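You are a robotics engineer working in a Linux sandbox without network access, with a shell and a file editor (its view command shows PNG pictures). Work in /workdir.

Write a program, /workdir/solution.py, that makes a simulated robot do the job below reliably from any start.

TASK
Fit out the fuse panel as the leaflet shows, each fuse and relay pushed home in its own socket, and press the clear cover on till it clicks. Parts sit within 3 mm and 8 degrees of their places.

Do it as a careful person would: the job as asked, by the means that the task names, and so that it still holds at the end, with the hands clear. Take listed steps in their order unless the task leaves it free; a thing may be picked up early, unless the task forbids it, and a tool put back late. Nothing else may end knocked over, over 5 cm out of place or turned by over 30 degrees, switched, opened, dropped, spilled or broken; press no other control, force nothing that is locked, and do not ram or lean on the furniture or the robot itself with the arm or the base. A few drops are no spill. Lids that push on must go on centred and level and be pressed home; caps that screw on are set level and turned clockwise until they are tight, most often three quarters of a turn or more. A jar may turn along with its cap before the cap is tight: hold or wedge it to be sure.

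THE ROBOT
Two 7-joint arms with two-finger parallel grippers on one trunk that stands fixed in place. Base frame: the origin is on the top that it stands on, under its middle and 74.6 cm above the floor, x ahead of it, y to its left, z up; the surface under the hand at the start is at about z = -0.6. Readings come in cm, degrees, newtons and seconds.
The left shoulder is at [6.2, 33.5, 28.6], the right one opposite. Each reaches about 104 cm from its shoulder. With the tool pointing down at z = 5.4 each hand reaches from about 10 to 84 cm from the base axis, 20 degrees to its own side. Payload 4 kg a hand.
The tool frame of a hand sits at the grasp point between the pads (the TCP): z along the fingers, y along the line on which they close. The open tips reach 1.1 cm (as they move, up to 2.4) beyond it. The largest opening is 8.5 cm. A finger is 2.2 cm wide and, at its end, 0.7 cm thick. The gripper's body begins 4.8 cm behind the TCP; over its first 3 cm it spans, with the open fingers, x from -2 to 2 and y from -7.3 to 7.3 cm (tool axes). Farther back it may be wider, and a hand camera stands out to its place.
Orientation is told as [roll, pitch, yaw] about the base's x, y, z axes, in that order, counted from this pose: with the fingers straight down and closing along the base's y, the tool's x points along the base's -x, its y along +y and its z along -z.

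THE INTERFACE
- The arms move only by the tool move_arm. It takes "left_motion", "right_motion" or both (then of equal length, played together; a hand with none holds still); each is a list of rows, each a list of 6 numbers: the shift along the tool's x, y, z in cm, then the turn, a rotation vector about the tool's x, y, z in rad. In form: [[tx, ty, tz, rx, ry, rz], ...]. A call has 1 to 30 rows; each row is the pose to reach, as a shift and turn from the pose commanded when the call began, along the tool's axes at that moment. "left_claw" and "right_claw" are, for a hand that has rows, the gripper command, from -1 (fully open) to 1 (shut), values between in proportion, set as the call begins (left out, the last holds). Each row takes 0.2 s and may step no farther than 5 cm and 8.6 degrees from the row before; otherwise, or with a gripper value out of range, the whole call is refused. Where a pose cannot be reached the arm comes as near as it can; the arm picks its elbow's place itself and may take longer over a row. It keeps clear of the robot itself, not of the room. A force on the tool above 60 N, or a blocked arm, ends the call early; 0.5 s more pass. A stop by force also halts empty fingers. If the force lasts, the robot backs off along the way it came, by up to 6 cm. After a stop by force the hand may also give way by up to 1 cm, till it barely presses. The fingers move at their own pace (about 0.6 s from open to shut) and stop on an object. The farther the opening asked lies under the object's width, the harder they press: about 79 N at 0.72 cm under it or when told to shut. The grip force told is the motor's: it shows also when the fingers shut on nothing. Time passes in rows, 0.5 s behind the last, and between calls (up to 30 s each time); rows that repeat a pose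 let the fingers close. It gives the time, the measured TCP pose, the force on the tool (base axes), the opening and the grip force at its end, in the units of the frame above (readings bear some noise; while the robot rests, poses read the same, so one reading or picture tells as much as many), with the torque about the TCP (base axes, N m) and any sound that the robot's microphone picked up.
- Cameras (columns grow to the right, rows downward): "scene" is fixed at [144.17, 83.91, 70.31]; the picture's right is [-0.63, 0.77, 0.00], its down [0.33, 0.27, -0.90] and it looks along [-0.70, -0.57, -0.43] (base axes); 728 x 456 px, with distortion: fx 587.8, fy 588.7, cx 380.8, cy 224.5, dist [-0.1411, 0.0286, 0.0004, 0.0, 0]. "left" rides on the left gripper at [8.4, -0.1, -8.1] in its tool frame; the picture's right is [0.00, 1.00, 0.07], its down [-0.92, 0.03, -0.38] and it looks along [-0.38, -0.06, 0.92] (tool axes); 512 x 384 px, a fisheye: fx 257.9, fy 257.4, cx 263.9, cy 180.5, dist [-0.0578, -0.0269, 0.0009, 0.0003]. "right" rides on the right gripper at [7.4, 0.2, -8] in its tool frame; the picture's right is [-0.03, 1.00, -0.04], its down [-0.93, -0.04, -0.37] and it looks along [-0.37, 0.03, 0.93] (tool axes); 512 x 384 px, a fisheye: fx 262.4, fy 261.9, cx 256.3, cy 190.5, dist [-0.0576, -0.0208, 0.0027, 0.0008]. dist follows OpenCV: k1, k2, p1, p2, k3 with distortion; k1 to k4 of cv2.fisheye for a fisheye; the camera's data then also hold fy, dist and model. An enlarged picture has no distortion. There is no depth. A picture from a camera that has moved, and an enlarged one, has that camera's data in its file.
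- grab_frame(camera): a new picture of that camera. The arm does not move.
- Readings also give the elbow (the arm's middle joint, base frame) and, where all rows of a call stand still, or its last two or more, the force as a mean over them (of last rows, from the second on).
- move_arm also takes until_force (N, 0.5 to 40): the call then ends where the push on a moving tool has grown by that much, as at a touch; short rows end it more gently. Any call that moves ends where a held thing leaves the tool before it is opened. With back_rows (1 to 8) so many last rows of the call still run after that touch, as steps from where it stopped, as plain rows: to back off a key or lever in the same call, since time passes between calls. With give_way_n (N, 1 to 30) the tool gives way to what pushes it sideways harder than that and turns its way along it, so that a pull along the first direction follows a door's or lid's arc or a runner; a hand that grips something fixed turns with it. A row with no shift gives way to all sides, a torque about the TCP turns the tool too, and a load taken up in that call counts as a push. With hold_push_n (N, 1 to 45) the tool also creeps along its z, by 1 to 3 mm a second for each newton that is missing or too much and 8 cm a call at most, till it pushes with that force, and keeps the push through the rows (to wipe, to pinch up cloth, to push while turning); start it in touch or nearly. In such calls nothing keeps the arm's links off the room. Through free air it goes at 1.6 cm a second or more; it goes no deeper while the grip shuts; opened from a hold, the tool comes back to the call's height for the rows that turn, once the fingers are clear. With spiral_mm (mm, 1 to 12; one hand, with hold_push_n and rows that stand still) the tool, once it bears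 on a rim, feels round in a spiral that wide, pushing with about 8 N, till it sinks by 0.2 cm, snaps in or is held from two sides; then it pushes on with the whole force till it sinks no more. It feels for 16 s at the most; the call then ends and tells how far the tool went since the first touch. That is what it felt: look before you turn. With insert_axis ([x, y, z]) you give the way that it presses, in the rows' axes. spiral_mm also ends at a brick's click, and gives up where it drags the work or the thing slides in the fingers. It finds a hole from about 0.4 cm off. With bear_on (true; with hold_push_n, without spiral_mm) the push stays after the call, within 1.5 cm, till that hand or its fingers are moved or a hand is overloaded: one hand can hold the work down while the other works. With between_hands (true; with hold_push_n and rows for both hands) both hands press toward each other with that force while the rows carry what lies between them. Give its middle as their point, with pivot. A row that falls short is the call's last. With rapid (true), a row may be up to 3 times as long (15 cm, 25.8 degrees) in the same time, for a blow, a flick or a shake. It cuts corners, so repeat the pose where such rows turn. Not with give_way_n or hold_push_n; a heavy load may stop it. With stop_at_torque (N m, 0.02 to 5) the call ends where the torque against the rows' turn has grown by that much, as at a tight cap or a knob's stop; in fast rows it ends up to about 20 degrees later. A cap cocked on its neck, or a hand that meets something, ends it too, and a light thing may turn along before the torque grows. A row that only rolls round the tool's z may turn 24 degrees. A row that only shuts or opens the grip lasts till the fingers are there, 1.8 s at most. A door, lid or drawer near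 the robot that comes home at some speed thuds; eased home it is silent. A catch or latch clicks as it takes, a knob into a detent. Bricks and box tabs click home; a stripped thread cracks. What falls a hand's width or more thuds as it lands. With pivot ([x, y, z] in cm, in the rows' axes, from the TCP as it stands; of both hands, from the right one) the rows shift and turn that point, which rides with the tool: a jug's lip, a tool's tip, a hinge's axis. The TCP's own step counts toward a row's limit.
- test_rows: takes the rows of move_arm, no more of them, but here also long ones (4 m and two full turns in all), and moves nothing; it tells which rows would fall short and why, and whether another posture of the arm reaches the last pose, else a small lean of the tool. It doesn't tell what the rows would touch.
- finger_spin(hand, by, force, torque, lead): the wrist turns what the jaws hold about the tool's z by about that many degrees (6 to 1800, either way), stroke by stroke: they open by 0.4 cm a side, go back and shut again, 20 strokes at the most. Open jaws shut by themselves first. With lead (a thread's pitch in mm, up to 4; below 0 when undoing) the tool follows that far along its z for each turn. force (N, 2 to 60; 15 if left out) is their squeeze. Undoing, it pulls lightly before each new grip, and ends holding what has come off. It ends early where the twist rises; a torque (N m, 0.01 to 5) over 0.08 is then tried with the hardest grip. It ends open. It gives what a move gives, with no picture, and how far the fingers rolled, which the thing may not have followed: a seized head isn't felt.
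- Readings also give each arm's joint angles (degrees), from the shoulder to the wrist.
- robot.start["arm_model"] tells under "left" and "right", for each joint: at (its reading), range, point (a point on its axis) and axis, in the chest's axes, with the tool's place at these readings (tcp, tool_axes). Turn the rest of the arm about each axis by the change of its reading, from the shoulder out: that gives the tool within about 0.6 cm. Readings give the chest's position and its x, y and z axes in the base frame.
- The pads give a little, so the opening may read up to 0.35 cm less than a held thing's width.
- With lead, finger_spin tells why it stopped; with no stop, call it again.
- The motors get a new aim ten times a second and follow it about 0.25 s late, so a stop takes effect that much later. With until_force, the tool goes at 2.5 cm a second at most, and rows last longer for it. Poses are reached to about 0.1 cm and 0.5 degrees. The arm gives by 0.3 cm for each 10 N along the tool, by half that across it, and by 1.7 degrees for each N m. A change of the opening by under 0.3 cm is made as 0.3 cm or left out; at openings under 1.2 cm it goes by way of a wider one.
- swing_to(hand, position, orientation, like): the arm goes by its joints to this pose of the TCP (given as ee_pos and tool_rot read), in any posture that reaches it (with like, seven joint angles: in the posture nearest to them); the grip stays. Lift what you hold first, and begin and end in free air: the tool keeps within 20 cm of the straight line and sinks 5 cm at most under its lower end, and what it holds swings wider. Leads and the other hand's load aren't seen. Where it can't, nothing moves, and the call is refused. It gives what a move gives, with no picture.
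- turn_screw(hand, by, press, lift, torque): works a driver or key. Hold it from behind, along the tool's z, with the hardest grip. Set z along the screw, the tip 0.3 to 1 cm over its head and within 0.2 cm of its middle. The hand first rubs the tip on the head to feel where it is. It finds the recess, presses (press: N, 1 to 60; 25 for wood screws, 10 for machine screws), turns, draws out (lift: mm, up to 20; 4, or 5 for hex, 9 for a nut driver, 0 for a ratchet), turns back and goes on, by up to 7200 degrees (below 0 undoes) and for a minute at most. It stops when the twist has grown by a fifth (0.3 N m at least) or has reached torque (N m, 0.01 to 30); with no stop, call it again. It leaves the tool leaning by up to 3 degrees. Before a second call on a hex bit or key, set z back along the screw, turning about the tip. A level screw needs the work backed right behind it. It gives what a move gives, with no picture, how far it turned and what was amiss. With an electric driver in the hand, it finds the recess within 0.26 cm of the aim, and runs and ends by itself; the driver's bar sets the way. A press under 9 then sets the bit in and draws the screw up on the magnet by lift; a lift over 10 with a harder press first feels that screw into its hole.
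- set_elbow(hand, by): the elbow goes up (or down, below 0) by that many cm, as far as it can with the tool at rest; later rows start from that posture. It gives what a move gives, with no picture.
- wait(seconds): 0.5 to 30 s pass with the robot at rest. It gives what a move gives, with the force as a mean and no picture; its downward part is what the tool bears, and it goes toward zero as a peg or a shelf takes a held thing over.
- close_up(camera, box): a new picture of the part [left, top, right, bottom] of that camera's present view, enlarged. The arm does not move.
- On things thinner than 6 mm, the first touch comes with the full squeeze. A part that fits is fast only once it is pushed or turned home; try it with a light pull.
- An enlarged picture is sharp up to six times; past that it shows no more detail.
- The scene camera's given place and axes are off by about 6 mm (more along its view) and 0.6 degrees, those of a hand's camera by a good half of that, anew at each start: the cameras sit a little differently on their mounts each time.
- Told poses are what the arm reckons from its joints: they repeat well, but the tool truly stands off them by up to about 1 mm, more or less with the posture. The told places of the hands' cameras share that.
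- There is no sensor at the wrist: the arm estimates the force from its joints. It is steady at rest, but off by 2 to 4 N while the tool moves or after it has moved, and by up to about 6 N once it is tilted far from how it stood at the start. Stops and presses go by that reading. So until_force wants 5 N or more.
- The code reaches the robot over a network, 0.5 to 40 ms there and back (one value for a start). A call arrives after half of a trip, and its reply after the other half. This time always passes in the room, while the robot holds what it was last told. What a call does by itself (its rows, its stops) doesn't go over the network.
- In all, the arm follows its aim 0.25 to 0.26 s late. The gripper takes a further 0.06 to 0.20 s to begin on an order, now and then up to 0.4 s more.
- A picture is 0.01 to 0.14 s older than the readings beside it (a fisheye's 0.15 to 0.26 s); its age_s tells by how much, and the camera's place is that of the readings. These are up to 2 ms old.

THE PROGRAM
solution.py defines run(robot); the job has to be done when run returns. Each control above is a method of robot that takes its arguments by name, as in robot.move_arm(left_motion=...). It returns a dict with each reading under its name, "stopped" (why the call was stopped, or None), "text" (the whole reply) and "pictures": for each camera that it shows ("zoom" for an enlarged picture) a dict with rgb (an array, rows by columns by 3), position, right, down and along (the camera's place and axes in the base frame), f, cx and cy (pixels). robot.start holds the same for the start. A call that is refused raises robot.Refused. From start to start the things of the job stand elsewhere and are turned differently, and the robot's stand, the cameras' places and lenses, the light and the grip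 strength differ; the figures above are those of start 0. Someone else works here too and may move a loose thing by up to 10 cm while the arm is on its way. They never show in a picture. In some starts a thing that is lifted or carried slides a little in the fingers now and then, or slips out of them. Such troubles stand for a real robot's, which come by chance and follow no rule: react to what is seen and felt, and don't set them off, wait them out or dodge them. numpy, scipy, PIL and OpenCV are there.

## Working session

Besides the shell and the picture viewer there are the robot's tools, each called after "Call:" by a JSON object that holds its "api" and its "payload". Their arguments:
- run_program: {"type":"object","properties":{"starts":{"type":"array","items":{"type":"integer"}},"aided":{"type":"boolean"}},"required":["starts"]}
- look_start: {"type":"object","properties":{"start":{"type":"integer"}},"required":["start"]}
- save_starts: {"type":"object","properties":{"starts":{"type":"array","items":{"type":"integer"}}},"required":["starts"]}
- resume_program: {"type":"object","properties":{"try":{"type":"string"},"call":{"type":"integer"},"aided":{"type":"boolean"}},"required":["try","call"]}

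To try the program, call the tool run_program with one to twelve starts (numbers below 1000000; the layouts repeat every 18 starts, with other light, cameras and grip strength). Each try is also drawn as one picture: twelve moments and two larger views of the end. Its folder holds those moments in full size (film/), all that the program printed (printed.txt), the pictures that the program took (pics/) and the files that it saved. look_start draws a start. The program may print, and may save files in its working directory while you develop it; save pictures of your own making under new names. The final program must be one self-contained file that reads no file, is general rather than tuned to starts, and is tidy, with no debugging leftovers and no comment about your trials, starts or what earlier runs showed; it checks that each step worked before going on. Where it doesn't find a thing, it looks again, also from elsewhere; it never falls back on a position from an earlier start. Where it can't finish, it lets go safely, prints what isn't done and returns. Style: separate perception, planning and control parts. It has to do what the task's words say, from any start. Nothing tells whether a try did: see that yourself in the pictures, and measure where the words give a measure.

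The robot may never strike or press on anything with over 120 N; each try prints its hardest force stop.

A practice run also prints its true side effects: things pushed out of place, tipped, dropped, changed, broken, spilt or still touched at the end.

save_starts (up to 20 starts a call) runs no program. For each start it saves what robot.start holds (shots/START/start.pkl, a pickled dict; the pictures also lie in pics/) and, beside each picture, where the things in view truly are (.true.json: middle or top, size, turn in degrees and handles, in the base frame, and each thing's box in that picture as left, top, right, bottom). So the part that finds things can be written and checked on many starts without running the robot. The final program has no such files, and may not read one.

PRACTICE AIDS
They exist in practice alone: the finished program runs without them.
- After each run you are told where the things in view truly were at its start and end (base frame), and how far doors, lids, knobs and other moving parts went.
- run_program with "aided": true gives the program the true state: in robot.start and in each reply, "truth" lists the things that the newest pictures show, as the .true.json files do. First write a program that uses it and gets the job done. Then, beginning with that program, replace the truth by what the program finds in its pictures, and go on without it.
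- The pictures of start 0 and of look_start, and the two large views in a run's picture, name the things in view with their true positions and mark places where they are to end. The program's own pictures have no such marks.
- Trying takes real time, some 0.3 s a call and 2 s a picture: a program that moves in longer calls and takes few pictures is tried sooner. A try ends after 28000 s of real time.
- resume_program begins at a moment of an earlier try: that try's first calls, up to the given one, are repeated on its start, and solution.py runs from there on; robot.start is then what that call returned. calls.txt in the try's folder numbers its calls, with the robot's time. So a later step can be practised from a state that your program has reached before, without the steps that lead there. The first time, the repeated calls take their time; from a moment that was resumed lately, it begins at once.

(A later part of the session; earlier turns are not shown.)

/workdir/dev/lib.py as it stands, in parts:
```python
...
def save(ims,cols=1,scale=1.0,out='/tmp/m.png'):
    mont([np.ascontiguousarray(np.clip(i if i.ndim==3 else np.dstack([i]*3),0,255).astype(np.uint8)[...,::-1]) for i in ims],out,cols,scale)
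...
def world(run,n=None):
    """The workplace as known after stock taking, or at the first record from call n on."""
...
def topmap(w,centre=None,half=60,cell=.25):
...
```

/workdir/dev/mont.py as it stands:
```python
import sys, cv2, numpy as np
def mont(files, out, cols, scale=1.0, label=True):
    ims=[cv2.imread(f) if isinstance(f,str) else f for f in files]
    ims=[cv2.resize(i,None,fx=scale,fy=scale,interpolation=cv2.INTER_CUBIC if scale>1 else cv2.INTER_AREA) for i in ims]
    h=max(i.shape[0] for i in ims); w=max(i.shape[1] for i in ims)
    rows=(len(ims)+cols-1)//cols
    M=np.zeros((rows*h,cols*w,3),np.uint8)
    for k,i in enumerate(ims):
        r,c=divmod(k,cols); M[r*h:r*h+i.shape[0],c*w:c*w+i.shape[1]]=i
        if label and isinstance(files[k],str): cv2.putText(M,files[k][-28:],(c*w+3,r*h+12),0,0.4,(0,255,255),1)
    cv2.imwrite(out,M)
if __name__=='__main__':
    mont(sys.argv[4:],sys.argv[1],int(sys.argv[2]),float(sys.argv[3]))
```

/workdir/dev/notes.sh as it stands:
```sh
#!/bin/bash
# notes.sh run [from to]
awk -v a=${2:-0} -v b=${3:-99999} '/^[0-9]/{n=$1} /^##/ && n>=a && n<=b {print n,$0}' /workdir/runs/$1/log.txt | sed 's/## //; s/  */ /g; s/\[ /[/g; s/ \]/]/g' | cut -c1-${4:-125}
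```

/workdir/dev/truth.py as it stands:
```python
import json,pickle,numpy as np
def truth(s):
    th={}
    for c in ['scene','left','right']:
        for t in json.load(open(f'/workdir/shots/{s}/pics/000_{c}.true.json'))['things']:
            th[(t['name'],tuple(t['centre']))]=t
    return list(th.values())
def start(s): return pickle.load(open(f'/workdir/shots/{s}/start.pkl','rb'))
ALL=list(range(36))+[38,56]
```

```bash
cd /workdir && cat src/41_workplace.py src/15_bench.py
```

```text
# ======================================================================================
# Control: moving about the workplace and looking at it
# ======================================================================================

class Workplace:
    """What is known of the bench, and the moves by which the robot gets to know it. One arm works at a time."""

    def __init__(self, robot):
        self.start_views = [View(picture) for picture in robot.start["pictures"].values()]
        self.arms = [Arm(robot, side) for side in ("left", "right")]
        self.arm = None
        self.stand = robot_stand([arm.kinematics.shoulder for arm in self.arms])
        self.fixtures = [Box.between(np.eye(4), (-60, -150, -20), (160, 150, 25))]      # until the bench is surveyed
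        self.floor = []
        self.panel, self.labels, self.relay_words, self.sightings = None, [], {}, {}
        self.casts_deg = range(-15, 16, 5)
        self.loose, self.placed = [], {}

    def thing_boxes(self, without=None):
        return [box for thing in (*self.loose, *self.placed.values()) if thing is not without for box in thing.boxes(thing.frame)]

    def solids(self, without=None):
        """What is known exactly enough to tell what it hides: the panel with all that stands in it."""
        return self.panel.boxes() + [box for thing in self.placed.values() if thing is not without for box in thing.boxes(thing.frame)]

    def clutter(self, without=None, margin=0.0):
        return self.stand + [box.grown(margin) for box in self.fixtures] + self.thing_boxes(without)

    def obstacles(self, arm, without=None, margin=0.0):
        """What an arm has to keep clear of once it is the working one."""
        resting = [other for other in self.arms if other is not arm and other is not self.arm]
        return self.clutter(without, margin) + self.floor + [box for other in resting for box in other.bulk()]

    def go_to_any(self, arm, tools, costs):
        """Goes to the cheapest of the poses that can be reached, if any."""
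        boxes = self.obstacles(arm)
        free = gaps(boxes, carried(tools, arm.hand_balls)).min(1) > 2.0
        tools, costs = tools[free], costs[free]
        for _, k, joints in itertools.islice(best_postures(arm.kinematics, tools[:, None], costs, arm.joints, boxes), 4):
            try:
                arm.travel(tools[k], joints[0], boxes)
                return True
            except Trouble as trouble:
                print(f"Trying another way: {trouble}")
        return False

    def park(self, arm):
        spots = np.array([(22, 60, 42), (35, 55, 45)]) * [1, np.sign(arm.kinematics.shoulder[1]), 1]
        tools = pose(turn(Z, np.arange(0, 360, 30)) @ TOOL_DOWN, spots[:, None]).reshape(-1, 4, 4)
        self.go_to_any(arm, tools, np.repeat([0.0, 10.0], 12))

    def use(self, arm):
        """Makes an arm the working one; its camera is calibrated the first time."""
        if arm is not self.arm:
            self.park(next(other for other in self.arms if other is not arm))
            self.arm = arm
        if arm.camera.palette is None:
            self._sight_panel()
            self._calibrate()

    def look_from(self, side, target, distances, spare=4.0):
        """Brings the camera before a target, as nearly from the given side as it can."""
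        arm = self.arm
        tools, costs = view_poses(arm.camera_place, target, unit(side), distances)
        eyes = transform(tools, [arm.camera_place])[:, 0]
        clear = in_sight(eyes, target, self.stand, spare)
        if self.floor:
            clear &= in_sight(eyes, target + Z, self.fixtures, 0.0)
        arrived = self.go_to_any(arm, tools[clear], costs[clear])
        arm.wait()
        return arrived

    # ---- the panel

    def find_panel(self):
        score, self.panel = max((search_panel(view) for view in self.start_views), key=lambda found: found[0])
        for arm, spot in itertools.product(self.arms, ((50, 20, 0), (30, 0, 0), (60, 45, 0))):
            if score < 0.6:
                self.arm = arm
                if self.look_from(Z, np.multiply(spot, [1, np.sign(arm.kinematics.shoulder[1]), 1]), (60, 52)):
                    score, self.panel = search_panel(arm.whole_view())
                self.park(arm)
        if score < 0.6:
            raise Trouble("the fuse panel is nowhere to be seen")
        # The first arm is the one that stands nearer, and rather before the leaflet than behind it.
        self.arms.sort(key=lambda arm: norm(arm.kinematics.shoulder - self.panel.centre) + 0.3 * arm.kinematics.shoulder @ self.panel.frame[:3, 1])
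        self.arm = None
        self.use(self.arms[0])

    def _sight_panel(self):
        outward = unit((self.panel.centre - self.arm.kinematics.shoulder) * [1, 1, 0])
        sightings = self.sightings.setdefault(self.arm.camera, [])
        for azimuth_deg in (180, 90, 0, -90, -135, 135, 45, -45):
            if len(sightings) < 4 and self.look_from(Z + 0.7 * turn(Z, azimuth_deg) @ outward, self.panel.centre, (38, 44, 50, 56), 8):
                self._add_sighting()
        if len(sightings) < 3:
            raise Trouble("the panel's pads could not be made out")

    def _add_sighting(self):
        sighting = sight_panel(self.arm.close_up(self.panel.centre, 12.5), self.panel)
        if sighting:
            self.sightings[self.arm.camera].append(sighting)

    def _calibrate(self):
        self.panel, mounts = calibrate(self.sightings, self.panel)
        for camera, mount in mounts.items():
            camera.mount = mount
            camera.palette = Palette([view for view, _, _ in self.sightings[camera]], self.panel)

    def read_panel(self):
        if not self.look_from(Z, self.panel.centre, (36, 42, 50), 8):
            raise Trouble("the panel's labels could not be looked at")
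        views = [self.arm.close_up(spot, 6.0) for spot in self.panel.place(grid((-4.5, 4.5), (-4.5, 0.0), [0]))]
        self.labels = read_labels(views, self.panel) + ["cover"]
        self.relay_words = {kind: relay_word(views, self.panel, index) for index, kind in enumerate(self.labels) if kind in PALE_RELAYS}

    # ---- the loose things

    def survey(self, viewpoints):
        """Wide views of the bench round the panel, each from where most that is new can be seen."""
        arm, views = self.arm, []
        cells = self.panel.place(grid(range(-48, 49, 4), range(-32, 37, 4), [-PANEL_HEIGHT]))
        tools, times_seen = survey_poses(arm.camera_place, self.panel), np.zeros(len(cells))
        for _ in range(viewpoints):
            gain = covered(tools, arm.camera_place, cells) @ 0.45 ** times_seen
            if self.go_to_any(arm, tools, 25 * (1 - gain / gain.max())):
                arm.wait()
                views += arm.wide_views()
                eye = views[-1].position
                times_seen += covered(arm.tool, arm.camera_place, cells) & in_sight(eye, cells, self.stand + arm.bulk()[:2])
                tools = tools[norm(transform(tools, [arm.camera_place])[:, 0] - eye) > 10]
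                if not self.floor and covered(arm.tool, arm.camera_place, self.panel.centre[None])[0]:
                    self._add_sighting()
        return views

    def take_stock(self):
        """Finds the panel, what its labels ask for, the parts, the cover and all that is in the way."""
        self.find_panel()
        views = self.survey(7)
        self._calibrate()
        self.read_panel()
        panel = self.panel
        candidates = find_things(views, self.labels, panel, self.solids() + self.stand[:1])
        self.floor = [Box.between(np.eye(4), (-200, -200, -20), (200, 200, panel.bench + 0.05))]
        self.loose = choose_parts(candidates, self.labels, self.casts_deg)
        self._map_fixtures(views, [thing for thing in self.loose if thing.quality > 0.57 or thing.kind == "cover"])
        self._confirm(candidates, self.labels, [])
        if not any(thing.kind == "cover" for thing in self.loose):
            self.search("cover", None)
        self._map_fixtures(views, self.loose)
        self.casts_deg = [np.median([0] + [(thing.hue - HUES_DEG[thing.kind] + 180) % 360 - 180 for thing in self.loose if thing.is_fuse])]

    def _map_fixtures(self, views, things):
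        solids = self.stand + self.panel.boxes() + [box for thing in things for box in thing.boxes(thing.frame)]
        racks = find_racks(views, self.panel, solids)
        self.fixtures = self.panel.boxes() + racks + [Relief(views, self.panel, solids + racks)]

    def lies_squarely(self, thing):
        return any(abs(thing.centre[2] - self.panel.bench - rest[2, 3]) < 0.05 and abs(thing.frame[2, :3] @ rest[2, :3]) > 0.9995
                   for rest in thing.rests)

    def _is_plain(self, thing):
        """Whether the wide views leave no doubt about what a thing is and how it lies."""
        alone = min(box.distance(thing.centre) for box in self.clutter(thing)) > 3.0
        return thing.quality > 0.6 and alone and self.lies_squarely(thing) and thing.kind not in PALE_RELAYS

    def _confirm(self, candidates, kinds, others):
        """Chooses among the candidates, looking closely at each chosen one that is in doubt."""
        inspected = []
        while True:
            chosen = choose_parts(candidates, kinds, self.casts_deg)
            self.loose = chosen + others
            doubtful = [thing for thing in chosen if thing not in inspected and not self._is_plain(thing)]
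            if not doubtful:
                return chosen
            inspected.append(min(doubtful, key=lambda thing: norm(thing.centre - self.arm.tool[:3, 3])))
            self.inspect(inspected[-1])

    def inspect(self, thing, reach=1.3):
        """Looks at a thing from several sides, the first of them its top's, and finds its pose anew."""
        is_cover, views, fit = thing.kind == "cover", [], (0.0, thing.frame)
        first = unit(thing.frame[:3, 2] * [1, 1, 0] + 0.01 * (thing.centre - self.panel.centre) * [1, 1, 0])
        for azimuth_deg in (0, 100, -100):
            if self.look_from(Z + 0.8 * turn(Z, azimuth_deg) @ first, thing.centre, (34, 42, 50) if is_cover else (24, 32, 42, 52), 1.5):
                views.append(self.arm.close_up(thing.centre, thing.radius + reach))
                fit = fit_lying(views, thing, thing.centre, self.panel.bench, self.solids(), reach)
                if len(views) == 2 and fit[0] > (0.5 if is_cover else 0.66):
                    break
        if views and not is_cover:
            leaning_fit = fit_anyhow(views, thing, thing.centre, self.solids() + [box.grown(-0.2) for box in self.floor])
            fit = lying_or_leaning(fit, leaning_fit, 0.06)
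        thing.quality, thing.frame = fit
        if views and thing.is_fuse:
            thing.hue = measure_hue(views, thing)
        if views and thing.kind in PALE_RELAYS and len(self.relay_words) == 2:
            thing.horn_evidence = horn_evidence(views, thing, self.relay_words)
        return views

    def search(self, kind, spot):
        """Looks for a missing thing, first round the spot where it last was, then all over the bench."""
        views, others, known = [], list(self.loose), [*self.loose, *self.placed.values()]
        for sides in ((X, -X), (Y, -Y), ()) if spot is not None else ((),):
            for side in sides:
                if self.look_from(Z + 0.35 * self.panel.frame[:3, :3] @ side, np.r_[spot[:2], self.panel.bench], (42, 50)):
                    views += self.arm.wide_views()
            if not sides:
                views = self.survey(9)
            region = Box(pose(position=spot), (0, 0, 60), 24) if sides else None
            candidates = [thing for on_panel in (False, True) for thing in
                          find_things(views, [kind], self.panel, self.panel.boxes() + self.stand[:1] + self.thing_boxes(), on_panel, region)]
            candidates = [thing for thing in candidates if all(norm(thing.centre - other.centre) > 1.9 for other in known)]
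            if any(thing.quality > 0.46 and has_own_hue(thing, self.casts_deg) for thing in self._confirm(candidates, [kind], others)):
                return
            self.loose = list(others)
        raise Trouble("it is nowhere to be seen")
# ======================================================================================
# Perception: what else stands on the bench
# ======================================================================================

RACK_HEIGHT = 1.65


def share_of_views(views, masks, points):
    """For each point, the share of the views that show it in which it lies in their mask."""
    values, shown = zip(*(view.sample(np.float32(mask), points) for view, mask in zip(views, masks)))
    return np.sum(np.multiply(values, shown), 0) / np.maximum(np.sum(shown, 0), 1)


def footprints(boxes, points, margin):
    """Which points of a level sheet have one of the boxes near them or up to 4 cm above."""
    return np.any([gaps(boxes, as_balls(points + lift * Z, margin)) < 0 for lift in (0, 2, 4)], 0)


def find_racks(views, panel, solids):
    """Boxes for the low wooden racks."""
    cell = 0.25
    height = RACK_HEIGHT * panel.scale
    xs, ys = np.arange(-55, 55, cell), np.arange(-35, 35, cell)
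    level = pose(panel.frame[:3, :3], [*panel.centre[:2], panel.bench])
    points = sheet(level, xs, ys, height)
    wood = share_of_views(views, [Colours(view, view.rgb).wood for view in views], points) > 0.6
    wood[wood] = ~footprints(solids, points[wood], 0.9)
    wood = ndimage.binary_opening(ndimage.binary_closing(wood, np.ones((4, 4))), np.ones((4, 4)))
    racks = []
    for outline in cv2.findContours(np.uint8(wood), cv2.RETR_EXTERNAL, cv2.CHAIN_APPROX_SIMPLE)[0]:
        middle, size, yaw_deg = cv2.minAreaRect(np.float32(outline * cell + [xs[0], ys[0]]))
        if 30 < np.prod(size) < 400 and cv2.contourArea(outline) * cell ** 2 > 0.7 * np.prod(size):
            racks.append(Box(level @ pose(turn(Z, yaw_deg), [*middle, 0]), [*np.add(size, cell) / 2, height]))
    return racks


class Relief:
    """Stands in for all that has no model: where the bench is not seen, something solid is assumed.

    It is taken to rise steeply from its rim; a large thing behind the panel is a leaflet that leans back from its foot.
    """
    CELL = 0.6

    def __init__(self, views, panel, solids):
        xs, ys, zs = (np.arange(low, high, self.CELL) for low, high in ((-75, 75), (-60, 60), (0, 34)))
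        level = pose(panel.frame[:3, :3], [*panel.centre[:2], panel.bench])
        self.to_cells = inverse(level @ pose(self.CELL * np.eye(3), [xs[0], ys[0], 0]))
        points = sheet(level, xs, ys)
        taken = share_of_views(views, [Colours(view, cv2.GaussianBlur(view.rgb, (0, 0), 1.5)).bench for view in views], points) < 0.15
        taken = ~ndimage.binary_opening(~taken, np.ones((3, 3)))
        taken[taken] = ~footprints(solids, points[taken], 2.0)
        taken = ndimage.binary_opening(taken, np.ones((2, 2)))
        depths = ndimage.distance_transform_edt(taken)
        leaflets = ndimage.binary_opening(taken, np.ones((12, 12))) & (ys[:, None] > 15)
        highest = np.where((ys[:, None] > 15) & (np.abs(xs) > 38), 29.0, 24.0)
        behind = ndimage.maximum_filter1d(leaflets, 51, axis=0, origin=25).cumsum(0)
        behind *= np.diff(behind, axis=0, prepend=0)
        depths = np.maximum(depths, ndimage.maximum_filter1d(behind, 7, axis=1))
        self.heights = np.where(depths > 0, np.minimum(1.0 + 1.8 * self.CELL * depths, highest), -1)
        self._lower_beside_leaflet(taken, leaflets, len(xs) // 2)
        self.field = np.float32(ndimage.distance_transform_edt(zs > self.heights.T[..., None]) - 0.5) * self.CELL

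    def _lower_beside_leaflet(self, taken, leaflets, column):
        """The job's leaflet is no wider than its foot; beside that, it only hides the bench."""
        if leaflets[:, column].any():
            foot = leaflets[:, column - 15:column + 15].any(1).argmax()
            runs = ndimage.label(taken[foot + 1:foot + 4].any(0))[0]
            across = np.flatnonzero(runs == runs[column])
            if runs[column] and len(across) * self.CELL > 38:
                for side in (slice(max(across[0] - 20, 0), across[0]), slice(across[-1] + 1, across[-1] + 21)):
                    self.heights[foot:foot + 36, side] = np.minimum(self.heights[foot:foot + 36, side], 1.0)

    def grown(self, margin):
        """The relief is generous as it is."""
        return self

    def distance(self, points):
        cells = transform(self.to_cells, np.reshape(points, (-1, 3)))
        return ndimage.map_coordinates(self.field, cells.T, order=1, mode="nearest").reshape(np.shape(points)[:-1])


def robot_stand(shoulders):
    """Boxes for the arms' columns and feet, and for the mast between them."""
    boxes = [Box.rod((0, 0, 0), (0, 0, 6), 6.5), Box.between(np.eye(4), (-13, -3, 8), (6, 3, 11)), Box.rod((0, 0, 10), (-16, 0, 70), 2.5)]
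    for shoulder in shoulders:
        foot = shoulder * [1, 1, 0]
        boxes += [Box.rod(foot, shoulder, 5.2), Box(pose(position=foot - Z), [5.5, 5.5, 1.6])]
    return boxes
```

```bash
cd /workdir && dev/notes.sh 024_start30 1000 1130 | grep -v "^[0-9]* \(look\|hand\)" | tail -20; echo; dev/notes.sh 024_start15 0 420 | grep -v "^[0-9]* \(look\|hand\|found\)" | head -70
```

```text
1003 press 0.08 27.8 True
1004 plan 60 A [25.4 -24.9 -0.6] left relocate y tilt 0 skew 0 cost 6
1017 plan 60 A [26.9 -27.1 -0.6] left relocate y tilt 0 skew 0 cost 3
1030 plan 60 A [26.9 -27.1 -0.6] left relocate y tilt 0 skew 0 cost 6
1043 plan 60 A [26.9 -27.1 -0.6] left relocate y tilt 25 skew 0 cost 8
1056 plan 60 A [26.9 -27.1 -0.6] left relocate y tilt 25 skew 0 cost 10
1069 plan 60 A [26.9 -27.1 -0.6] left relocate y tilt 50 skew 0 cost 11
1082 plan 60 A [26.9 -27.1 -0.6] left relocate z tilt 0 skew 0 cost 16
1096 plan 60 A [26.9 -27.1 -0.6] left relocate y tilt 10 skew 0 cost 17
1109 plan 60 A [26.9 -27.1 -0.6] left relocate z tilt 15 skew 0 cost 21
1122 plan 60 A [26.9 -27.1 -0.6] left relocate y tilt 10 skew 0 cost 18

64 inspect 30 A q0.74 3 [38.5 -0.4 0.2] vs thirty d[-0.04 0.05 0.02] tilt 103/102 0.0
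73 inspect 20 A q0.35 3 [33. 4.7 1.] vs twenty d[0.03 0.46 0.04] tilt 76/0 0.0
79 inspect pump q0.72 2 [63.4 12.4 0.3] vs horn d[-0.03 -0.04 -0.03] tilt 90/90 0.41
85 inspect pump q0.71 2 [49.1 -17.2 0.3] vs pump d[-0.02 -0.06 -0.05] tilt 90/90 -0.43
96 inspect 20 A q0.37 3 [85.4 -15.8 0.6] vs fan d[3.35 15.74 5.9] tilt 60/90 0.0
107 inspect 20 A q0.25 3 [67.4 -12.8 -0.4] vs fan d[0.7 -0.61 6.1] tilt 90/90 0.0
113 inspect fan q0.77 2 [78.4 -30.6 0.3] vs fan d[-0.03 0.05 -0.02] tilt 90/90 0.0
113 stock 16 [50.85 -1.71 2.5] 176.86 0.98 -0.85 50 20 30 60 40 20 30 40 20 50 30 60 pump fan horn fan cover
113 plan pump [49.1 -17.2 0.3] left relocate y tilt 5 skew 0 cost 5
129 plan pump [56.9 19.5 0.3] left insert y tilt 50 skew 0 cost 20
152 press -0.0 17.5 False
152 pushin pump True [0.02 0.01 -0.59] 10 vs pump d[-0.06 0.01 -0.08] tilt 0/1
155 inserted 12 pump
171 press -0.09 26.5 True
172 plan fan [78.4 -30.6 0.3] NONE
172 PRINT fan: the fingers cannot get at it
176 inspect fan q0.77 2 [78.4 -30.6 0.3] vs fan d[-0.03 0.05 -0.03] tilt 90/90 0.0
176 plan fan [78.4 -30.6 0.3] NONE
176 PRINT fan: the fingers cannot get at it
182 inspect fan q0.76 2 [78.4 -30.6 0.3] vs fan d[-0.03 0.04 -0.01] tilt 90/90 0.0
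182 plan fan [78.4 -30.6 0.3] NONE
182 PRINT fan: the fingers cannot get at it
188 inspect fan q0.78 2 [78.4 -30.6 0.3] vs fan d[-0.03 0.04 -0.02] tilt 90/90 0.0
188 plan fan [78.4 -30.6 0.3] NONE
218 inspect fan q0.08 3 [75.7 -26.5 0.3] vs fan d[0. 4.54 -2.41] tilt 90/90 0.0
233 inspect fan q0.75 2 [78.4 -30.7 0.3] vs fan d[0.01 -0.03 0.05] tilt 90/90 0.0
233 plan fan [78.4 -30.7 0.3] NONE
249 inspect fan q0.07 3 [75.9 -26.1 0.5] vs fan d[-0.95 -0.19 6.17] tilt 90/90 0.0
264 inspect fan q0.78 2 [78.5 -30.7 0.3] vs fan d[0.01 -0.04 0.04] tilt 90/90 0.0
264 plan fan [78.5 -30.7 0.3] NONE
280 inspect fan q0.07 3 [75.8 -26.6 0.3] vs fan d[0. 4.38 -2.38] tilt 90/90 0.0
295 inspect fan q0.74 2 [78.5 -30.7 0.3] vs fan d[0. -0.04 0.05] tilt 90/90 0.0
295 plan fan [78.5 -30.7 0.3] NONE
311 inspect fan q0.07 3 [75.8 -26.1 0.5] vs fan d[-0.64 -0.19 6.36] tilt 90/90 0.0
326 inspect fan q0.75 2 [78.5 -30.9 0.3] vs fan d[0. 0.01 0.13] tilt 90/90 0.0
326 plan fan [78.5 -30.9 0.3] NONE
342 inspect fan q0.07 3 [76. -26.2 0.5] vs fan d[-0.9 -0.19 6.28] tilt 90/90 0.0
357 inspect fan q0.77 2 [78.5 -31. 0.3] vs fan d[0.01 -0. 0.1] tilt 90/90 0.0
357 plan fan [78.5 -31. 0.3] NONE
373 inspect fan q0.07 3 [75.9 -26.3 0.5] vs fan d[-0.67 -0.19 6.25] tilt 90/90 0.0
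388 inspect fan q0.77 2 [78.5 -30.9 0.3] vs fan d[0. 0.01 0.05] tilt 90/90 0.0
388 plan fan [78.5 -30.9 0.3] NONE
405 inspect fan q0.07 3 [75.9 -26.2 0.5] vs fan d[-0.84 -0.19 6.27] tilt 90/90 0.0
420 inspect fan q0.77 2 [78.5 -30.9 0.3] vs fan d[0. 0.02 0.05] tilt 90/90 0.0
420 plan fan [78.5 -30.9 0.3] NONE
```

View /workdir/runs/024_start15/film.png

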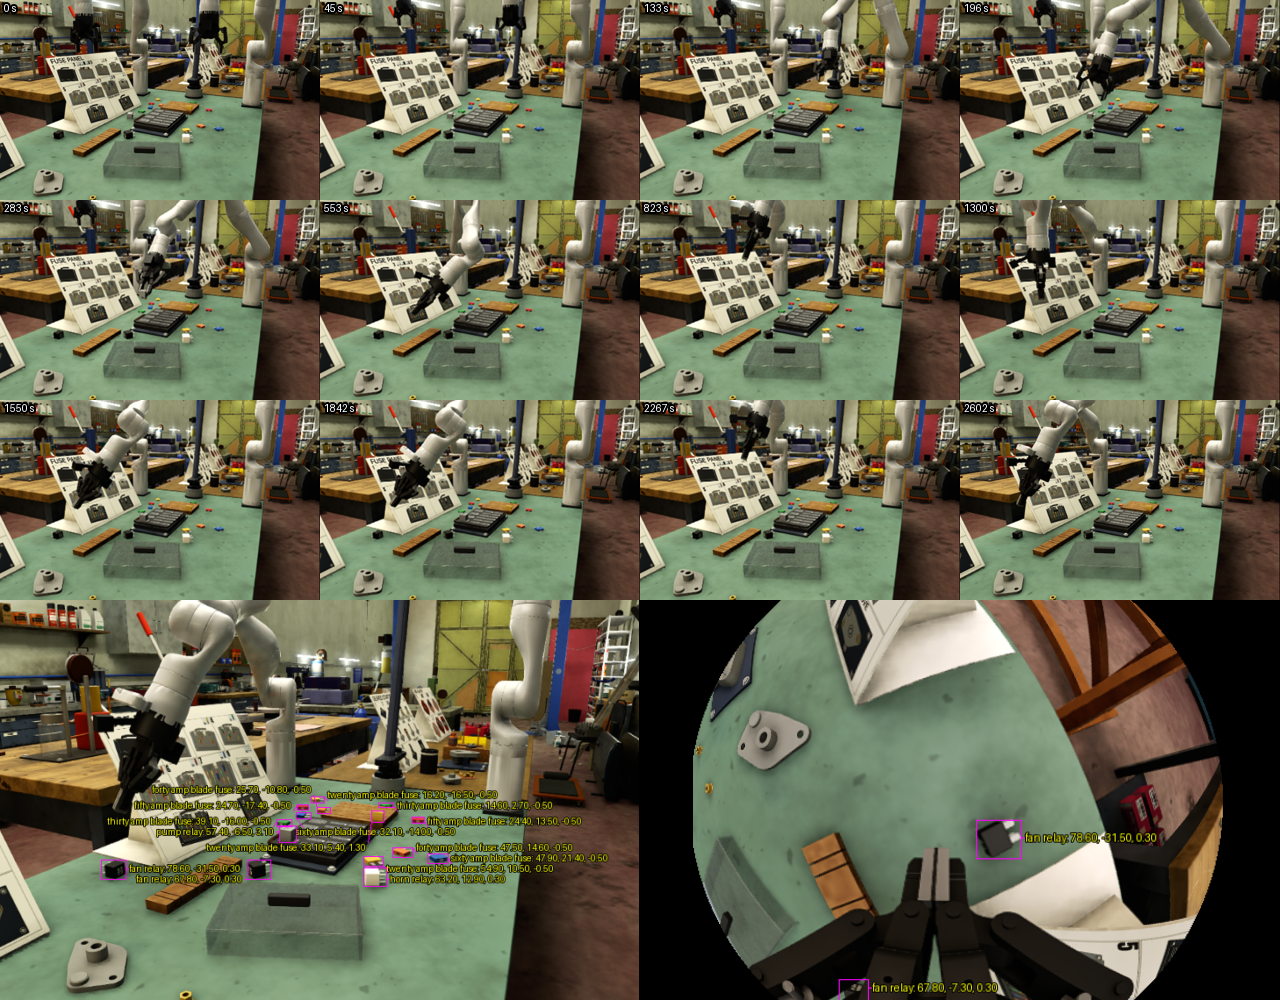

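```bash
cd /workdir && cat dev/t54.py dev/t56.py; cat dev/lib.py
```

```text
exec(open('/workdir/dev/lib.py').read())
ims=[]
for s in (9,5,0,1,3,13):
    w=world(f'022_start{s}'); p=w.panel; R=w.fixtures[-1]
    xs,ys=np.arange(-75,75,.6),np.arange(-60,60,.6); P=sheet(pose(p.frame[:3,:3],[*p.centre[:2],p.bench]),xs,ys); M=[]
    for v in w.views:
        o,m=v.sample(v.rgb,P); o=o.astype(np.float32); o[~m]=np.nan; M.append(o)
    import warnings; warnings.simplefilter('ignore')
    sh=share_of_views(w.views,[Colours(v,cv2.GaussianBlur(v.rgb,(0,0),1.5)).pale for v in w.views],P)
    ims+=[np.nan_to_num(np.nanmedian(M,0))[:30:-1],np.dstack([sh*255,(R.heights+1)*10,(R.heights+1)*10])[:30:-1]]
save(ims,4,1.2)
exec(open('/workdir/dev/lib.py').read())
def show(a,q0,q1,B):
    t0=time.time(); R=plan_route(a.kinematics,q0,q1,B,a.hand_balls); dt=time.time()-t0
    if R is None: print('none',dt); return
    P=np.vstack([a.kinematics.forward(joint_line(x,y))[0][:,:3,3] for x,y in zip([q0]+R,R)])
    print(len(R),round(dt,1),np.degrees(q1).round(),P.min(0).round(),P.max(0).round(),norm(np.diff(P,axis=0)).sum().round())
for run,n,q,kind,near,idx in (('022_start9',162,[-12,45,-1,75,5,63,39],'fan',(59,45),13),('022_start5',150,None,'fan',(61,39),13),('018_start13',180,[-30,33,-26,94,16,57,41],'horn',(23,10),14)):
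    w=world(run,n); a=w.arms[0]
    if q: a.joints=np.radians(q)
    t=min((t for t in w.loose if t.kind==kind),key=lambda t:norm(t.centre[:2]-near)); t0=time.time(); r=Fitter(w).plan(t,w.panel.socket(idx)); print(run,t.centre,round(time.time()-t0,1),r.inserting,r.cost)
    B=w.obstacles(a); show(a,a.joints,r.joints,B)
    T,q1=next(plan_placings(type('A',(),dict(kinematics=a.kinematics,joints=r.joints)),r.grip,r.width,r.targets,B)); show(a,r.joints,q1,B)
show(a,a.joints,np.radians([-113.629,-47.915,137.85,115.292,-127.01,-83.379,-0.275]),B)
import glob as _g, sys, pickle, json, time, os
sys.path.insert(0,'/workdir/dev')
for _f in sorted(_g.glob('/workdir/src/*.py')): exec(compile(open(_f).read(),_f,'exec'))
from truth import truth, start, ALL
from mont import mont
np.set_printoptions(precision=3,suppress=True,linewidth=200)
def load(f): return pickle.load(open(f,'rb'))
def save(ims,cols=1,scale=1.0,out='/tmp/m.png'):
    mont([np.ascontiguousarray(np.clip(i if i.ndim==3 else np.dstack([i]*3),0,255).astype(np.uint8)[...,::-1]) for i in ims],out,cols,scale)
if os.path.exists('/tmp/m.png'): os.remove('/tmp/m.png')
def unpack(d):
    v=View.__new__(View); v.__dict__.update(d); v.rgb=cv2.imdecode(d['rgb'],1); return v
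def data(s):
    D=load(sorted(_g.glob(f'/workdir/runs/*_start{s}/data.pkl'))[-1]); D['views']=[(t,c,unpack(v),a) for t,c,v,a in D['views']]; return D
SETS=[18,1,20,3,4,5,6,7,8,27,10,15,16]
def caldata(s):
    D=data(s); p,m=load(f'/workdir/dev/cal_{s}.pkl'); p=Panel(*p); C={c:Camera() for c in m}
    for t,c,v,a in D['views']: v.camera=C[c]; C[c].mount=m[c]; v.arms=a; v.tag=t
    for c in C: C[c].palette=Palette([x[2] for x in D['views'] if x[0]=='cal' and x[1]==c],p)
    return p,[x[2] for x in D['views']]
KIND=dict(twenty='20 A',thirty='30 A',forty='40 A',fifty='50 A',sixty='60 A',pump='pump',fan='fan',horn='horn')
def kind_of(t): return KIND[t['name'].split()[0]]
def draw(v,shape,F,c=None,r=3.5,n=160):
    c=F[:3,3] if c is None else c
    P=Patch(v,c,n//2,r/(n//2)); im=P.rgb.copy(); w=shape.edge_weights(shape.edges,transform(inverse(F),[v.position]))
    for u in P.cells(transform(F,shape.edges[w>0,0])-c)+n//2: cv2.circle(im,(int(u[0]+.5),int(u[1]+.5)),0,(255,0,255),1)
    return im
def versus(shape,F,t):
    c=transform(F,[[0,0,-shape.stroke/2]])[0]; tilt=np.degrees(np.arccos(np.clip(F[2,2],-1,1)))
    return c-t['centre'],tilt-t['tilt']
def unpack2(d):
    v=View.__new__(View); v.__dict__.update(d); v.rgb=cv2.imdecode(d['rgb'],1); v.camera=Camera(); v.camera.mount=d['camera'][0]
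    v.camera.palette=Palette.__new__(Palette); v.camera.palette.__dict__.update(d['camera'][1]); return v
class Rec: pass
def recs(run,tag):
    for f in sorted(_g.glob(f'/workdir/runs/{run}/v*_{tag}.pkl')):
        r=Rec(); r.__dict__.update(load(f)); r.n=int(os.path.basename(f)[1:5]); r.run=f.split('/')[-2]; r.views=[unpack2(v) for v in r.views]; r.panel=Panel(*r.panel)
        if hasattr(r,'thing'):
            k,h,F=r.thing; r.thing=Cover(r.panel.scale) if k=='cover' else Part(k,r.panel.scale,h); r.thing.frame=F
        yield r
def rec(run,tag,n): return next(r for r in recs(run,tag) if r.n>=n)
def text(im,t): cv2.putText(im,str(t),(2,11),0,.38,(255,255,0),1); return im
class FakeRobot:
    def __init__(s,n): s.start=start(n)
def mk(k,h,F,scale):
    t=Cover(scale) if k=='cover' else Part(k,scale,h); t.frame=F; t.quality=.7; return t
def world(run,n=None):
    """The workplace as known after stock taking, or at the first record from call n on."""
    s=int(run.split('start')[1]); w=Workplace(FakeRobot(s if s in ALL else s%18)); S=load(f'/workdir/runs/{run}/stock.pkl'); r=rec(run,'survey',0); w.views=r.views
    p=w.panel=Panel(*S['panel']); w.labels=S['labels']; w.loose=[mk(k,h,F,p.scale) for k,h,F,q in S['loose']]
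    w.floor=[Box.between(np.eye(4),(-200,-200,-20),(200,200,p.bench+.05))]; w._map_fixtures(r.views,w.loose)
    if n:
        r=rec(run,'*',n); w.loose=[mk(k,h,F,p.scale) for k,h,F,l in r.known if l]
        w.placed={min(range(17),key=lambda i:norm(p.socket(i)[:2,3]-F[:2,3])):mk(k,h,F,p.scale) for k,h,F,l in r.known if not l}
    A={a.side:a for a in w.arms}; w.arms=[A[side] for side,j in r.joints]
    for side,j in r.joints: A[side].joints=j; A[side].tool=A[side].aim=A[side].kinematics.forward(j)[0]
    w.arm=w.arms[0]; return w
def topmap(w,centre=None,half=60,cell=.25):
    p=w.panel; c=p.centre if centre is None else centre; s=np.arange(-half,half,cell); G=sheet(pose(position=[c[0],c[1],p.bench]),s,-s); M=[]
    for v in w.views:
        o,m=v.sample(v.rgb,G); o=o.astype(np.float32); o[~m]=np.nan; M.append(o)
    import warnings; warnings.simplefilter('ignore')
    im=np.nan_to_num(np.nanmedian(M,0))
    for h,c in ((.5,(255,0,0)),(6,(255,160,0)),(12,(255,255,0)),(23,(0,0,255))):
        m=gaps(w.fixtures+w.stand,np.concatenate([G+h*Z,0*G[...,:1]],-1))<0; im[m&~ndimage.binary_erosion(m)]=c
    return im
```

```bash
cd /workdir && cat dev/dbg.py; cat src/30_kin.py
```

```text
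_run=run; _G={'said':[]}; LIMIT=2600
def _log(*a):
    r=_G['r']; r.log.write('## '+' '.join(str(x) for x in a)+'\n'); r.log.flush()
def _true(thing,F):
    T=_G['r'].truth
    if not T or thing.kind=='cover': return ''
    c=transform(F,[[0,0,-thing.stroke/2]])[0]; t=min(T,key=lambda t:norm(c-t['centre']))
    return f"vs {t['name'].split()[0]} d{((t['centre']-c)@F[:3,:3]).round(2)} tilt {np.degrees(np.arccos(np.clip(F[2,2],-1,1))):.0f}/{t['tilt']}"
def _keep(tag,**d):
    d['views']=[pack(v) for v in d['views']]; p=_G['p'].panel; d['panel']=(p.centre,p.yaw,p.scale); d['truth']=_G['r'].truth
    d['known']=[(t.kind,t.hue,t.frame,t in _G['p'].loose) for t in (*_G['p'].loose,*_G['p'].placed.values())]; d['joints']=[(a.side,a.joints) for a in _G['p'].arms]
    if 'thing' in d: d['thing']=(d['thing'].kind,d['thing'].hue,d['thing'].frame)
    pickle.dump(d,open(f"v{_G['r'].n:04d}_{tag}.pkl",'wb'))
def _wrap(cls,name,after):
    f=getattr(cls,name)
    def g(self,*a,**k):
        r=f(self,*a,**k); after(self,r,*a); return r
    setattr(cls,name,g)
def _spy(name):
    f=globals()[name]
    def g(*a,**k):
        r=f(*a,**k); _G['fit']=(r,a); return r
    globals()[name]=g
_spy('best_fit'); _spy('fit_in_hand')
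def _noting(name,tag):
    f=getattr(Fitter,name)
    def g(self,*a):
        thing=a[0] if tag=='look' else self.held; ref=thing.frame if tag=='look' else self.arm.tool@inverse(self.grip); _G['fit']=None
        try: return f(self,*a)
        finally:
            if _G['fit']:
                (q,F),args=_G['fit']; F=min(both_ways_round(F),key=lambda w:difference(w,ref)[1]); D=inverse(ref)@F
                _log(tag,thing.kind,f'q{q:.2f} dtip{(transform(D,[thing.tip*Z])[0]-thing.tip*Z).round(2)} rot{np.degrees(rotation_vector(D[:3,:3])).round(1)}',_true(thing,F))
                _keep(tag,thing=thing,views=args[0],F=F,ref=ref,tool=self.arm.tool)
    setattr(Fitter,name,g)
_noting('_look_again','look'); _noting('_check_grip','hand')
_wrap(Workplace,'__init__',lambda s,r,*a:_G.update(p=s))
_wrap(Workplace,'inspect',lambda s,r,t,*a:(_log('inspect',t.kind,f'q{t.quality:.2f}',len(r),t.centre.round(1),_true(t,t.frame),round(t.horn_evidence,2)),_keep('inspect',thing=t,views=r,F=t.frame)))
_ft=find_things
def find_things(views,kinds,panel,solids,on_panel=False,region=None):
    r=_ft(views,kinds,panel,solids,on_panel,region)
    if not on_panel: _keep('survey',views=views,kinds=kinds,region=region and region.frame[:3,3])
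    if len(kinds)==1: _log('found',[(t.centre.round(1).tolist(),round(float(t.quality),2)) for t in r])
    return r
def _stock(s,r):
    _log('stock',len(s.loose),s.panel.centre.round(2),round(np.degrees(s.panel.yaw),2),round(s.panel.scale,3),round(s.panel.bench,2),' '.join(s.labels).replace(' A',''))
    p=s.panel; pickle.dump(dict(panel=(p.centre,p.yaw,p.scale),labels=s.labels,racks=[(b.frame,b.half) for b in s.fixtures[len(p.boxes()):-1]],loose=[(t.kind,t.hue,t.frame,t.quality) for t in s.loose]),open('stock.pkl','wb'))
    if len(s.loose)!=17: _G['said'].append(f'STOCK {len(s.loose)}')
_wrap(Workplace,'take_stock',_stock)
_wrap(Fitter,'insert',lambda s,r,i,t:_log('inserted',i,s.place.placed[i].kind))
def _pin(s,r,socket,push):
    t=s.held; V=s._views_of(t); F=s.arm.tool@inverse(s.grip)
    _log('pushin',t.kind,r,t.tip_in(socket).round(2),push,_true(t,F))
    if r: _keep('in',thing=t,views=V,F=F,socket=socket,tool=s.arm.tool)
_wrap(Fitter,'_push_in',_pin)
_wrap(Arm,'_read',lambda s,r,*a:_G.update(F=_G.get('F',[])[-3:]+[s.force[2]]))
_wrap(Arm,'press',lambda s,r,*a:_log('press',round(r,2),max(_G['F']),s.snapped))
_wrap(Fitter,'plan',lambda s,r,t,*k:_log('plan',t.kind,t.centre.round(1),*((r.arm.side,'insert' if r.inserting else 'relocate','xyz'[abs(r.grip[:3,1]).argmax()],f'tilt {np.degrees(np.arccos(min(1,-(t.frame@r.grip)[2,2]))):.0f} skew {difference(r.skew,np.eye(4))[1]:.0f} cost {r.cost:.0f}') if r else ('NONE',))))
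_print=print
def print(*a): _log('PRINT',*a); _G['said'].append(' '.join(a).replace('it ','').replace('the ','')[:34])
def run(robot):
    import time,traceback; np.set_printoptions(suppress=True)
    _G['r']=r=Recorder(robot)
    try: _run(r)
    except TimeoutError: print('TIMEOUT')
    except Exception: _print(traceback.format_exc()[-600:])
    _print(f'sim {r.time:.0f} cpu {time.process_time():.0f} refused {r.refusals}','; '.join(f'{k} x{v}' for k,v in collections.Counter(_G['said']).items())[:420])
# ======================================================================================
# Planning: the arms' kinematics and bulk
# ======================================================================================

def tool_pose(reading, side):
    axes = Rotation.from_euler("xyz", reading[f"{side}_tool_rot"], degrees=True).as_matrix() @ TOOL_DOWN
    return pose(axes, reading[f"{side}_ee_pos"])


def joint_turn(joint, angles):
    """With the arm straight up, its joints turn about z and y alternately."""
    cos, sin = np.cos(angles), np.sin(angles)
    a, b, axis = (2, 0, 1) if joint % 2 else (0, 1, 2)
    out = np.zeros(np.shape(angles) + (3, 3))
    out[..., a, a], out[..., a, b], out[..., b, a], out[..., b, b], out[..., axis, axis] = cos, -sin, sin, cos, 1
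    return out


class Kinematics:
    SWIVELS = np.radians([0, -15, 15, -30, 30, -50, 50, -70, 70])

    def __init__(self, start, side):
        model = start["arm_model"][side]
        chest = pose(np.array(start["chest axes"]).T, start["chest position"])
        tool = tool_pose(start, side)
        points = np.vstack([transform(chest, model["point"]), tool[:3, 3]])
        self.limits = np.radians(model["range"])
        self.root, self.shoulder = points[0], np.r_[points[0, :2], points[1, 2]]
        self.signs, self.links = np.ones(7), np.zeros((7, 3))
        axes = np.eye(3)
        for j, (axis, angle) in enumerate(zip(model["axis"], np.radians(model["at"]))):
            self.signs[j] = np.sign(chest[:3, :3] @ axis @ axes[:, 1 if j % 2 else 2])
            axes = axes @ joint_turn(j, self.signs[j] * angle)
            self.links[j] = (points[j + 1] - points[j]) @ axes
        self.tool_axes = axes.T @ tool[:3, :3]
        self.upper, self.fore, self.hand = self.links[1:, 2].reshape(3, 2).sum(1)

    def forward(self, joints):
        """The tool's pose and the places of the seven joints."""
        axes, points = np.eye(3), [np.broadcast_to(self.root, joints.shape[:-1] + (3,))]
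        for j in range(7):
            axes = axes @ joint_turn(j, self.signs[j] * joints[..., j])
            points.append(points[-1] + axes @ self.links[j])
        return pose(axes @ self.tool_axes, points[-1]), np.stack(points[:-1], -2)

    def _to_wrist(self, wrist, swivel, flip):
        """The first four joints of an arm without side offsets, its elbow swivelled from the top."""
        reach = wrist - self.shoulder
        length, along = norm(reach), unit(reach)
        up = unit(Z - along * along[..., 2:])
        out = up * np.cos(swivel)[:, None] + np.cross(along, up) * np.sin(swivel)[:, None]
        lift = np.arccos(np.clip((self.upper ** 2 + length ** 2 - self.fore ** 2) / (2 * self.upper * length), -1, 1))
        upper = along * np.cos(lift)[..., None] + out * np.sin(lift)[..., None]
        first = np.arctan2(flip * upper[..., 1], flip * upper[..., 0])
        second = flip * np.arccos(np.clip(upper[..., 2], -1, 1))
        fore = np.einsum("...i,...ij->...j", unit(reach - self.upper * upper), joint_turn(0, first) @ joint_turn(1, second))
        return [first, second, np.arctan2(fore[..., 1], fore[..., 0]), np.arccos(np.clip(fore[..., 2], -1, 1))]

    def postures(self, tools):
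        """For each tool pose, the joints of all ways to stand (..., 36, 7), and the strain of each."""
        swivel, flip = grid(self.SWIVELS, [1, -1]).T
        wrist = (tools[..., :3, 3] - self.hand * tools[..., :3, 2])[..., None, :] + np.zeros((len(flip), 3))
        aim = wrist
        for _ in range(2):
            angles = self._to_wrist(aim, swivel, flip)
            axes, reached = np.eye(3), self.root
            for j, angle in enumerate(angles):
                axes = axes @ joint_turn(j, angle)
                reached = reached + axes @ self.links[j]
            aim = aim + wrist - reached - axes @ self.links[4]
        rest = np.swapaxes(axes, -1, -2) @ (tools[..., None, :3, :3] @ self.tool_axes.T)
        joints = self.signs * np.concatenate([np.stack(angles + [
            np.arctan2(way * rest[..., 1, 2], way * rest[..., 0, 2]),
            way * np.arccos(np.clip(rest[..., 2, 2], -1, 1)),
            np.arctan2(way * rest[..., 2, 1], -way * rest[..., 2, 0])], -1) for way in (1, -1)], -2)
        spare = np.degrees(np.minimum(joints - self.limits[:, 0], self.limits[:, 1] - joints))
        spare[..., 3] = np.minimum(spare[..., 3], np.degrees(joints[..., 3]) - 10)
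        strain = (np.maximum(22 - spare, 0) ** 2).sum(-1) / 40 + 3 * np.tile(swivel, 2) ** 2
        strain = strain + (np.maximum(12 - np.degrees(np.abs(joints[..., [1, 5]])), 0) ** 2).sum(-1) / 40
        return joints, np.where(spare.min(-1) > 4, strain, np.inf)


def fingertip(opening):
    """How far the fingertips reach beyond the TCP."""
    return np.sqrt(5.7 ** 2 - (opening / 2 - 0.55) ** 2) - 3.28


@functools.cache
def gripper_skin(opening):
    """Points on the gripper in the tool's frame, each with the gap that it should keep: (n, 4)."""
    y, tip = opening / 2, fingertip(opening)
    finger = [((-1.1, y, tip - 3.8), (1.1, y + 0.68, tip), 0.4, 0.06),
              ((-0.75, y + 0.68, tip - 3.8), (0.75, y + 1.35, tip - 0.55), 0.5, 0.1),
              ((-1.4, y, tip - 5.3), (1.4, y + 3.1, tip - 3.85), 0.9, 0.3),
              ((-1.95, 1.0, -9.0), (1.95, 6.3 + 0.24 * y, tip - 6.0), 1.6, 0.3)]
    body = [((-5.2, -1.7, -12.2), (-3.0, 1.7, -8.3), 1.2, 0.6),
            ((6.6, -1.9, -11.8), (10.2, 1.9, -7.6), 1.3, 0.7),
            ((3.0, -1.5, -12.5), (6.6, 1.5, -10.0), 2.0, 0.7),
            ((3.0, -4.5, -16.5), (7.8, 4.5, -14.0), 2.0, 0.9)]
    skin = [(0, 0, z, 4.8) for z in (-10.5, -13.0)]
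    for boxes, mirrors in ((finger, (1, -1)), (body, (1,))):
        for (low, high, spacing, gap), mirror in itertools.product(boxes, mirrors):
            skin += [(px, mirror * py, pz, gap) for px, py, pz in Box.between(np.eye(4), low, high).surface(spacing)]
    return np.array(skin)


HAND_BALLS = np.array([(0, -1.7, 0.7, 2.4), (0, 1.7, 0.7, 2.4), (0, -3.4, -3, 3.0), (0, 3.4, -3, 3.0),
                       (0, -4.4, -7, 3.2), (0, 4.4, -7, 3.2), (-1, 0, -10.5, 4.9), (8.4, 0, -9.7, 3.3),
                       (5, -2.5, -15, 3.6), (5, 2.5, -15, 3.6)])


def as_balls(centres, radius=0.0):
    return np.concatenate([centres, np.broadcast_to(radius, centres.shape[:-1] + (1,))], -1)


def carried(tools, balls):
    """Balls (x, y, z, radius) that ride with the tool, in the base frame."""
    return as_balls(transform(tools, balls[:, :3]), balls[:, 3:])


def arm_rods(kinematics, joints):
    """Both ends and the radius of the upper arm, the forearm and the wrist, and the tool's pose."""
    tool, points = kinematics.forward(joints)
    shoulder, elbow, wrist = (points[..., j, :] for j in (1, 3, 5))
    flange = tool[..., :3, 3] - 16 * tool[..., :3, 2]
    return [(0.6 * shoulder + 0.4 * elbow, elbow, 6.0), (elbow, wrist, 5.4), (wrist, flange, 4.8)], tool


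def arm_balls(kinematics, joints, hand_balls=HAND_BALLS[:0]):
    rods, tool = arm_rods(kinematics, joints)
    balls = [as_balls(a + (b - a) * t, radius) for (a, b, radius), count in zip(rods, (5, 7, 5)) for t in np.linspace(0, 1, count)]
    return np.concatenate([np.stack(balls, -2), carried(tool, hand_balls)], -2)


def gaps(boxes, balls, enough=4.0):
    """The gap between each ball and the nearest box, as far as it is less than enough."""
    centres, radii = balls[..., :3], balls[..., 3]
    out = np.full(radii.shape, float(enough))
    if out.size:
        flat = centres.reshape(-1, 3)
        middle = (flat.min(0) + flat.max(0)) / 2
        spread = (norm(centres - middle) + radii).max() + enough
        for box in boxes:
            if box.distance(middle) < spread:
                out = np.minimum(out, box.distance(centres) - radii)
    return out


def travel_time(a, b):
    change = np.abs(a - b)
    return 2.4 * change.max(-1) + 0.3 * change.sum(-1)


def detour(kinematics, a, b):
    """The length of the tool's path in a straight joint move, and by how much it exceeds the straight line."""
    places = kinematics.forward(np.linspace(a, b, 7))[0][..., :3, 3]
    length = norm(np.diff(places, axis=0)).sum(0)
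    return length, length - norm(places[-1] - places[0])


def best_postures(kinematics, paths, costs, joints_now, boxes, is_free=lambda index: True):
    """Yields (cost, index, joints) for the tool paths (n, k, 4, 4) that the arm can follow, cheapest first."""
    if not len(paths):
        return
    joints, strain = kinematics.postures(paths)
    totals = np.asarray(costs, float)[:, None] + strain.max(1)
    if joints_now is not None:
        totals += 0.4 * travel_time(joints[:, 0], joints_now)
    totals[np.abs(np.diff(joints, axis=1)).max((1, 3), initial=0) > np.radians(50)] = np.inf
    checked = np.zeros(len(paths), bool)
    while np.isfinite(totals.min()):
        index, way = np.unravel_index(totals.argmin(), totals.shape)
        if checked[index]:
            yield totals[index, way], index, joints[index, :, way]
            totals[index] = np.inf
        elif is_free(index):
            ways = np.flatnonzero(np.isfinite(totals[index]))
            gap = gaps(boxes, arm_balls(kinematics, joints[index][:, ways])).min((0, 2))
            totals[index, ways] += np.where(gap > 1.2, 4 - gap, np.inf)
            if joints_now is not None:
                totals[index, ways] += 0.15 * detour(kinematics, joints_now, joints[index, 0, ways])[1]
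            checked[index] = True
        else:
            totals[index] = np.inf


def joint_line(a, b, step=np.radians(2.0)):
    return np.linspace(a, b, int(np.abs(b - a).max() / step) + 2)


def plan_route(kinematics, first, last, boxes, hand_balls):
    """Postures that lead from first to last by free, straight joint moves, or None."""
    ends = arm_balls(kinematics, np.array([first, last]), hand_balls)
    end_gaps, end_places = gaps(boxes, ends), kinematics.forward(np.array([first, last]))[0][:, :3, 3]

    def is_free(a, b):
        balls = arm_balls(kinematics, joint_line(a, b), hand_balls)
        from_ends = norm(balls[:, None, :, :3] - ends[..., :3])
        wanted = np.minimum((end_gaps - 0.5 + 0.1 * from_ends).min(1), 3.0)
        return (gaps(boxes, balls) >= wanted).all()

    if is_free(first, last):
        return [last]
    random = np.random.default_rng(0)
    for scatter in (0.2, 0.45, 0.8):
        nodes = first + np.clip(random.uniform(-0.3, 1.3, (100, 1, 1)), 0, 1) * (last - first)
        raised = np.sign(nodes[..., 1:2]) * [0, -0.8, 0, 0, 0, 0, 0] + [0, 0, 0, -0.5, 0, 0, 0]
        nodes = nodes + (random.normal(size=(100, 24, 7)) + raised) * scatter * random.uniform(0.3, 1.5, (100, 1, 1))
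        nodes = np.clip(nodes, kinematics.limits[:, 0] + 0.2, kinematics.limits[:, 1] - 0.2)
        room = gaps(boxes, arm_balls(kinematics, nodes, hand_balls), 8.0).min(-1)
        stray = norm(kinematics.forward(nodes)[0][..., None, :3, 3] - end_places).sum(-1)
        choice = np.where(room > 3.5, stray - 5 * room, np.inf).argmin(1)
        nodes = np.vstack([first, last, nodes[range(100), choice][room.max(1) > 3.5][:45]])
        times, passed = travel_time(nodes[:, None], nodes) + 0.1 * detour(kinematics, nodes[:, None], nodes)[0] + 1.0, set()
        times[0, 1] = times[1, 0] = 0
        for _ in range(120):
            total, previous = dijkstra(times, indices=1, return_predecessors=True)
            if not np.isfinite(total[0]):
                break
            route = [0]
            while route[-1] != 1:
                route.append(previous[route[-1]])
            for a, b in zip(route, route[1:]):
                if (a, b) not in passed and not is_free(nodes[a], nodes[b]):
                    times[a, b] = times[b, a] = 0
                    break
                passed.add((a, b))
            else:
                return list(nodes[route[1:]])
    return None


def swing_stages(kinematics, first, last):
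    """Splits a joint move until the tool neither strays nor sinks farther than a swing allows."""
    line = joint_line(first, last)
    places = kinematics.forward(line)[0][:, :3, 3]
    stray = norm(places - np.linspace(places[0], places[-1], len(line))).max()
    if stray < 16 and places[:, 2].min() > min(places[0, 2], places[-1, 2]) - 3.5:
        return [last]
    middle = (first + last) / 2
    return swing_stages(kinematics, first, middle) + swing_stages(kinematics, middle, last)
```

```bash
cd /workdir && cat > dev/t57.py <<'E'
exec(open('/workdir/dev/lib.py').read())
w=world('024_start15',172)
im=topmap(w,np.array([65,-25,0]),45,.15)
w2=world('024_start30',1017)
im2=topmap(w2,np.array([30,-5,0]),45,.15)
save([im,im2],2,1.0)
E
python dev/t57.py
```

```text
(no output)
```

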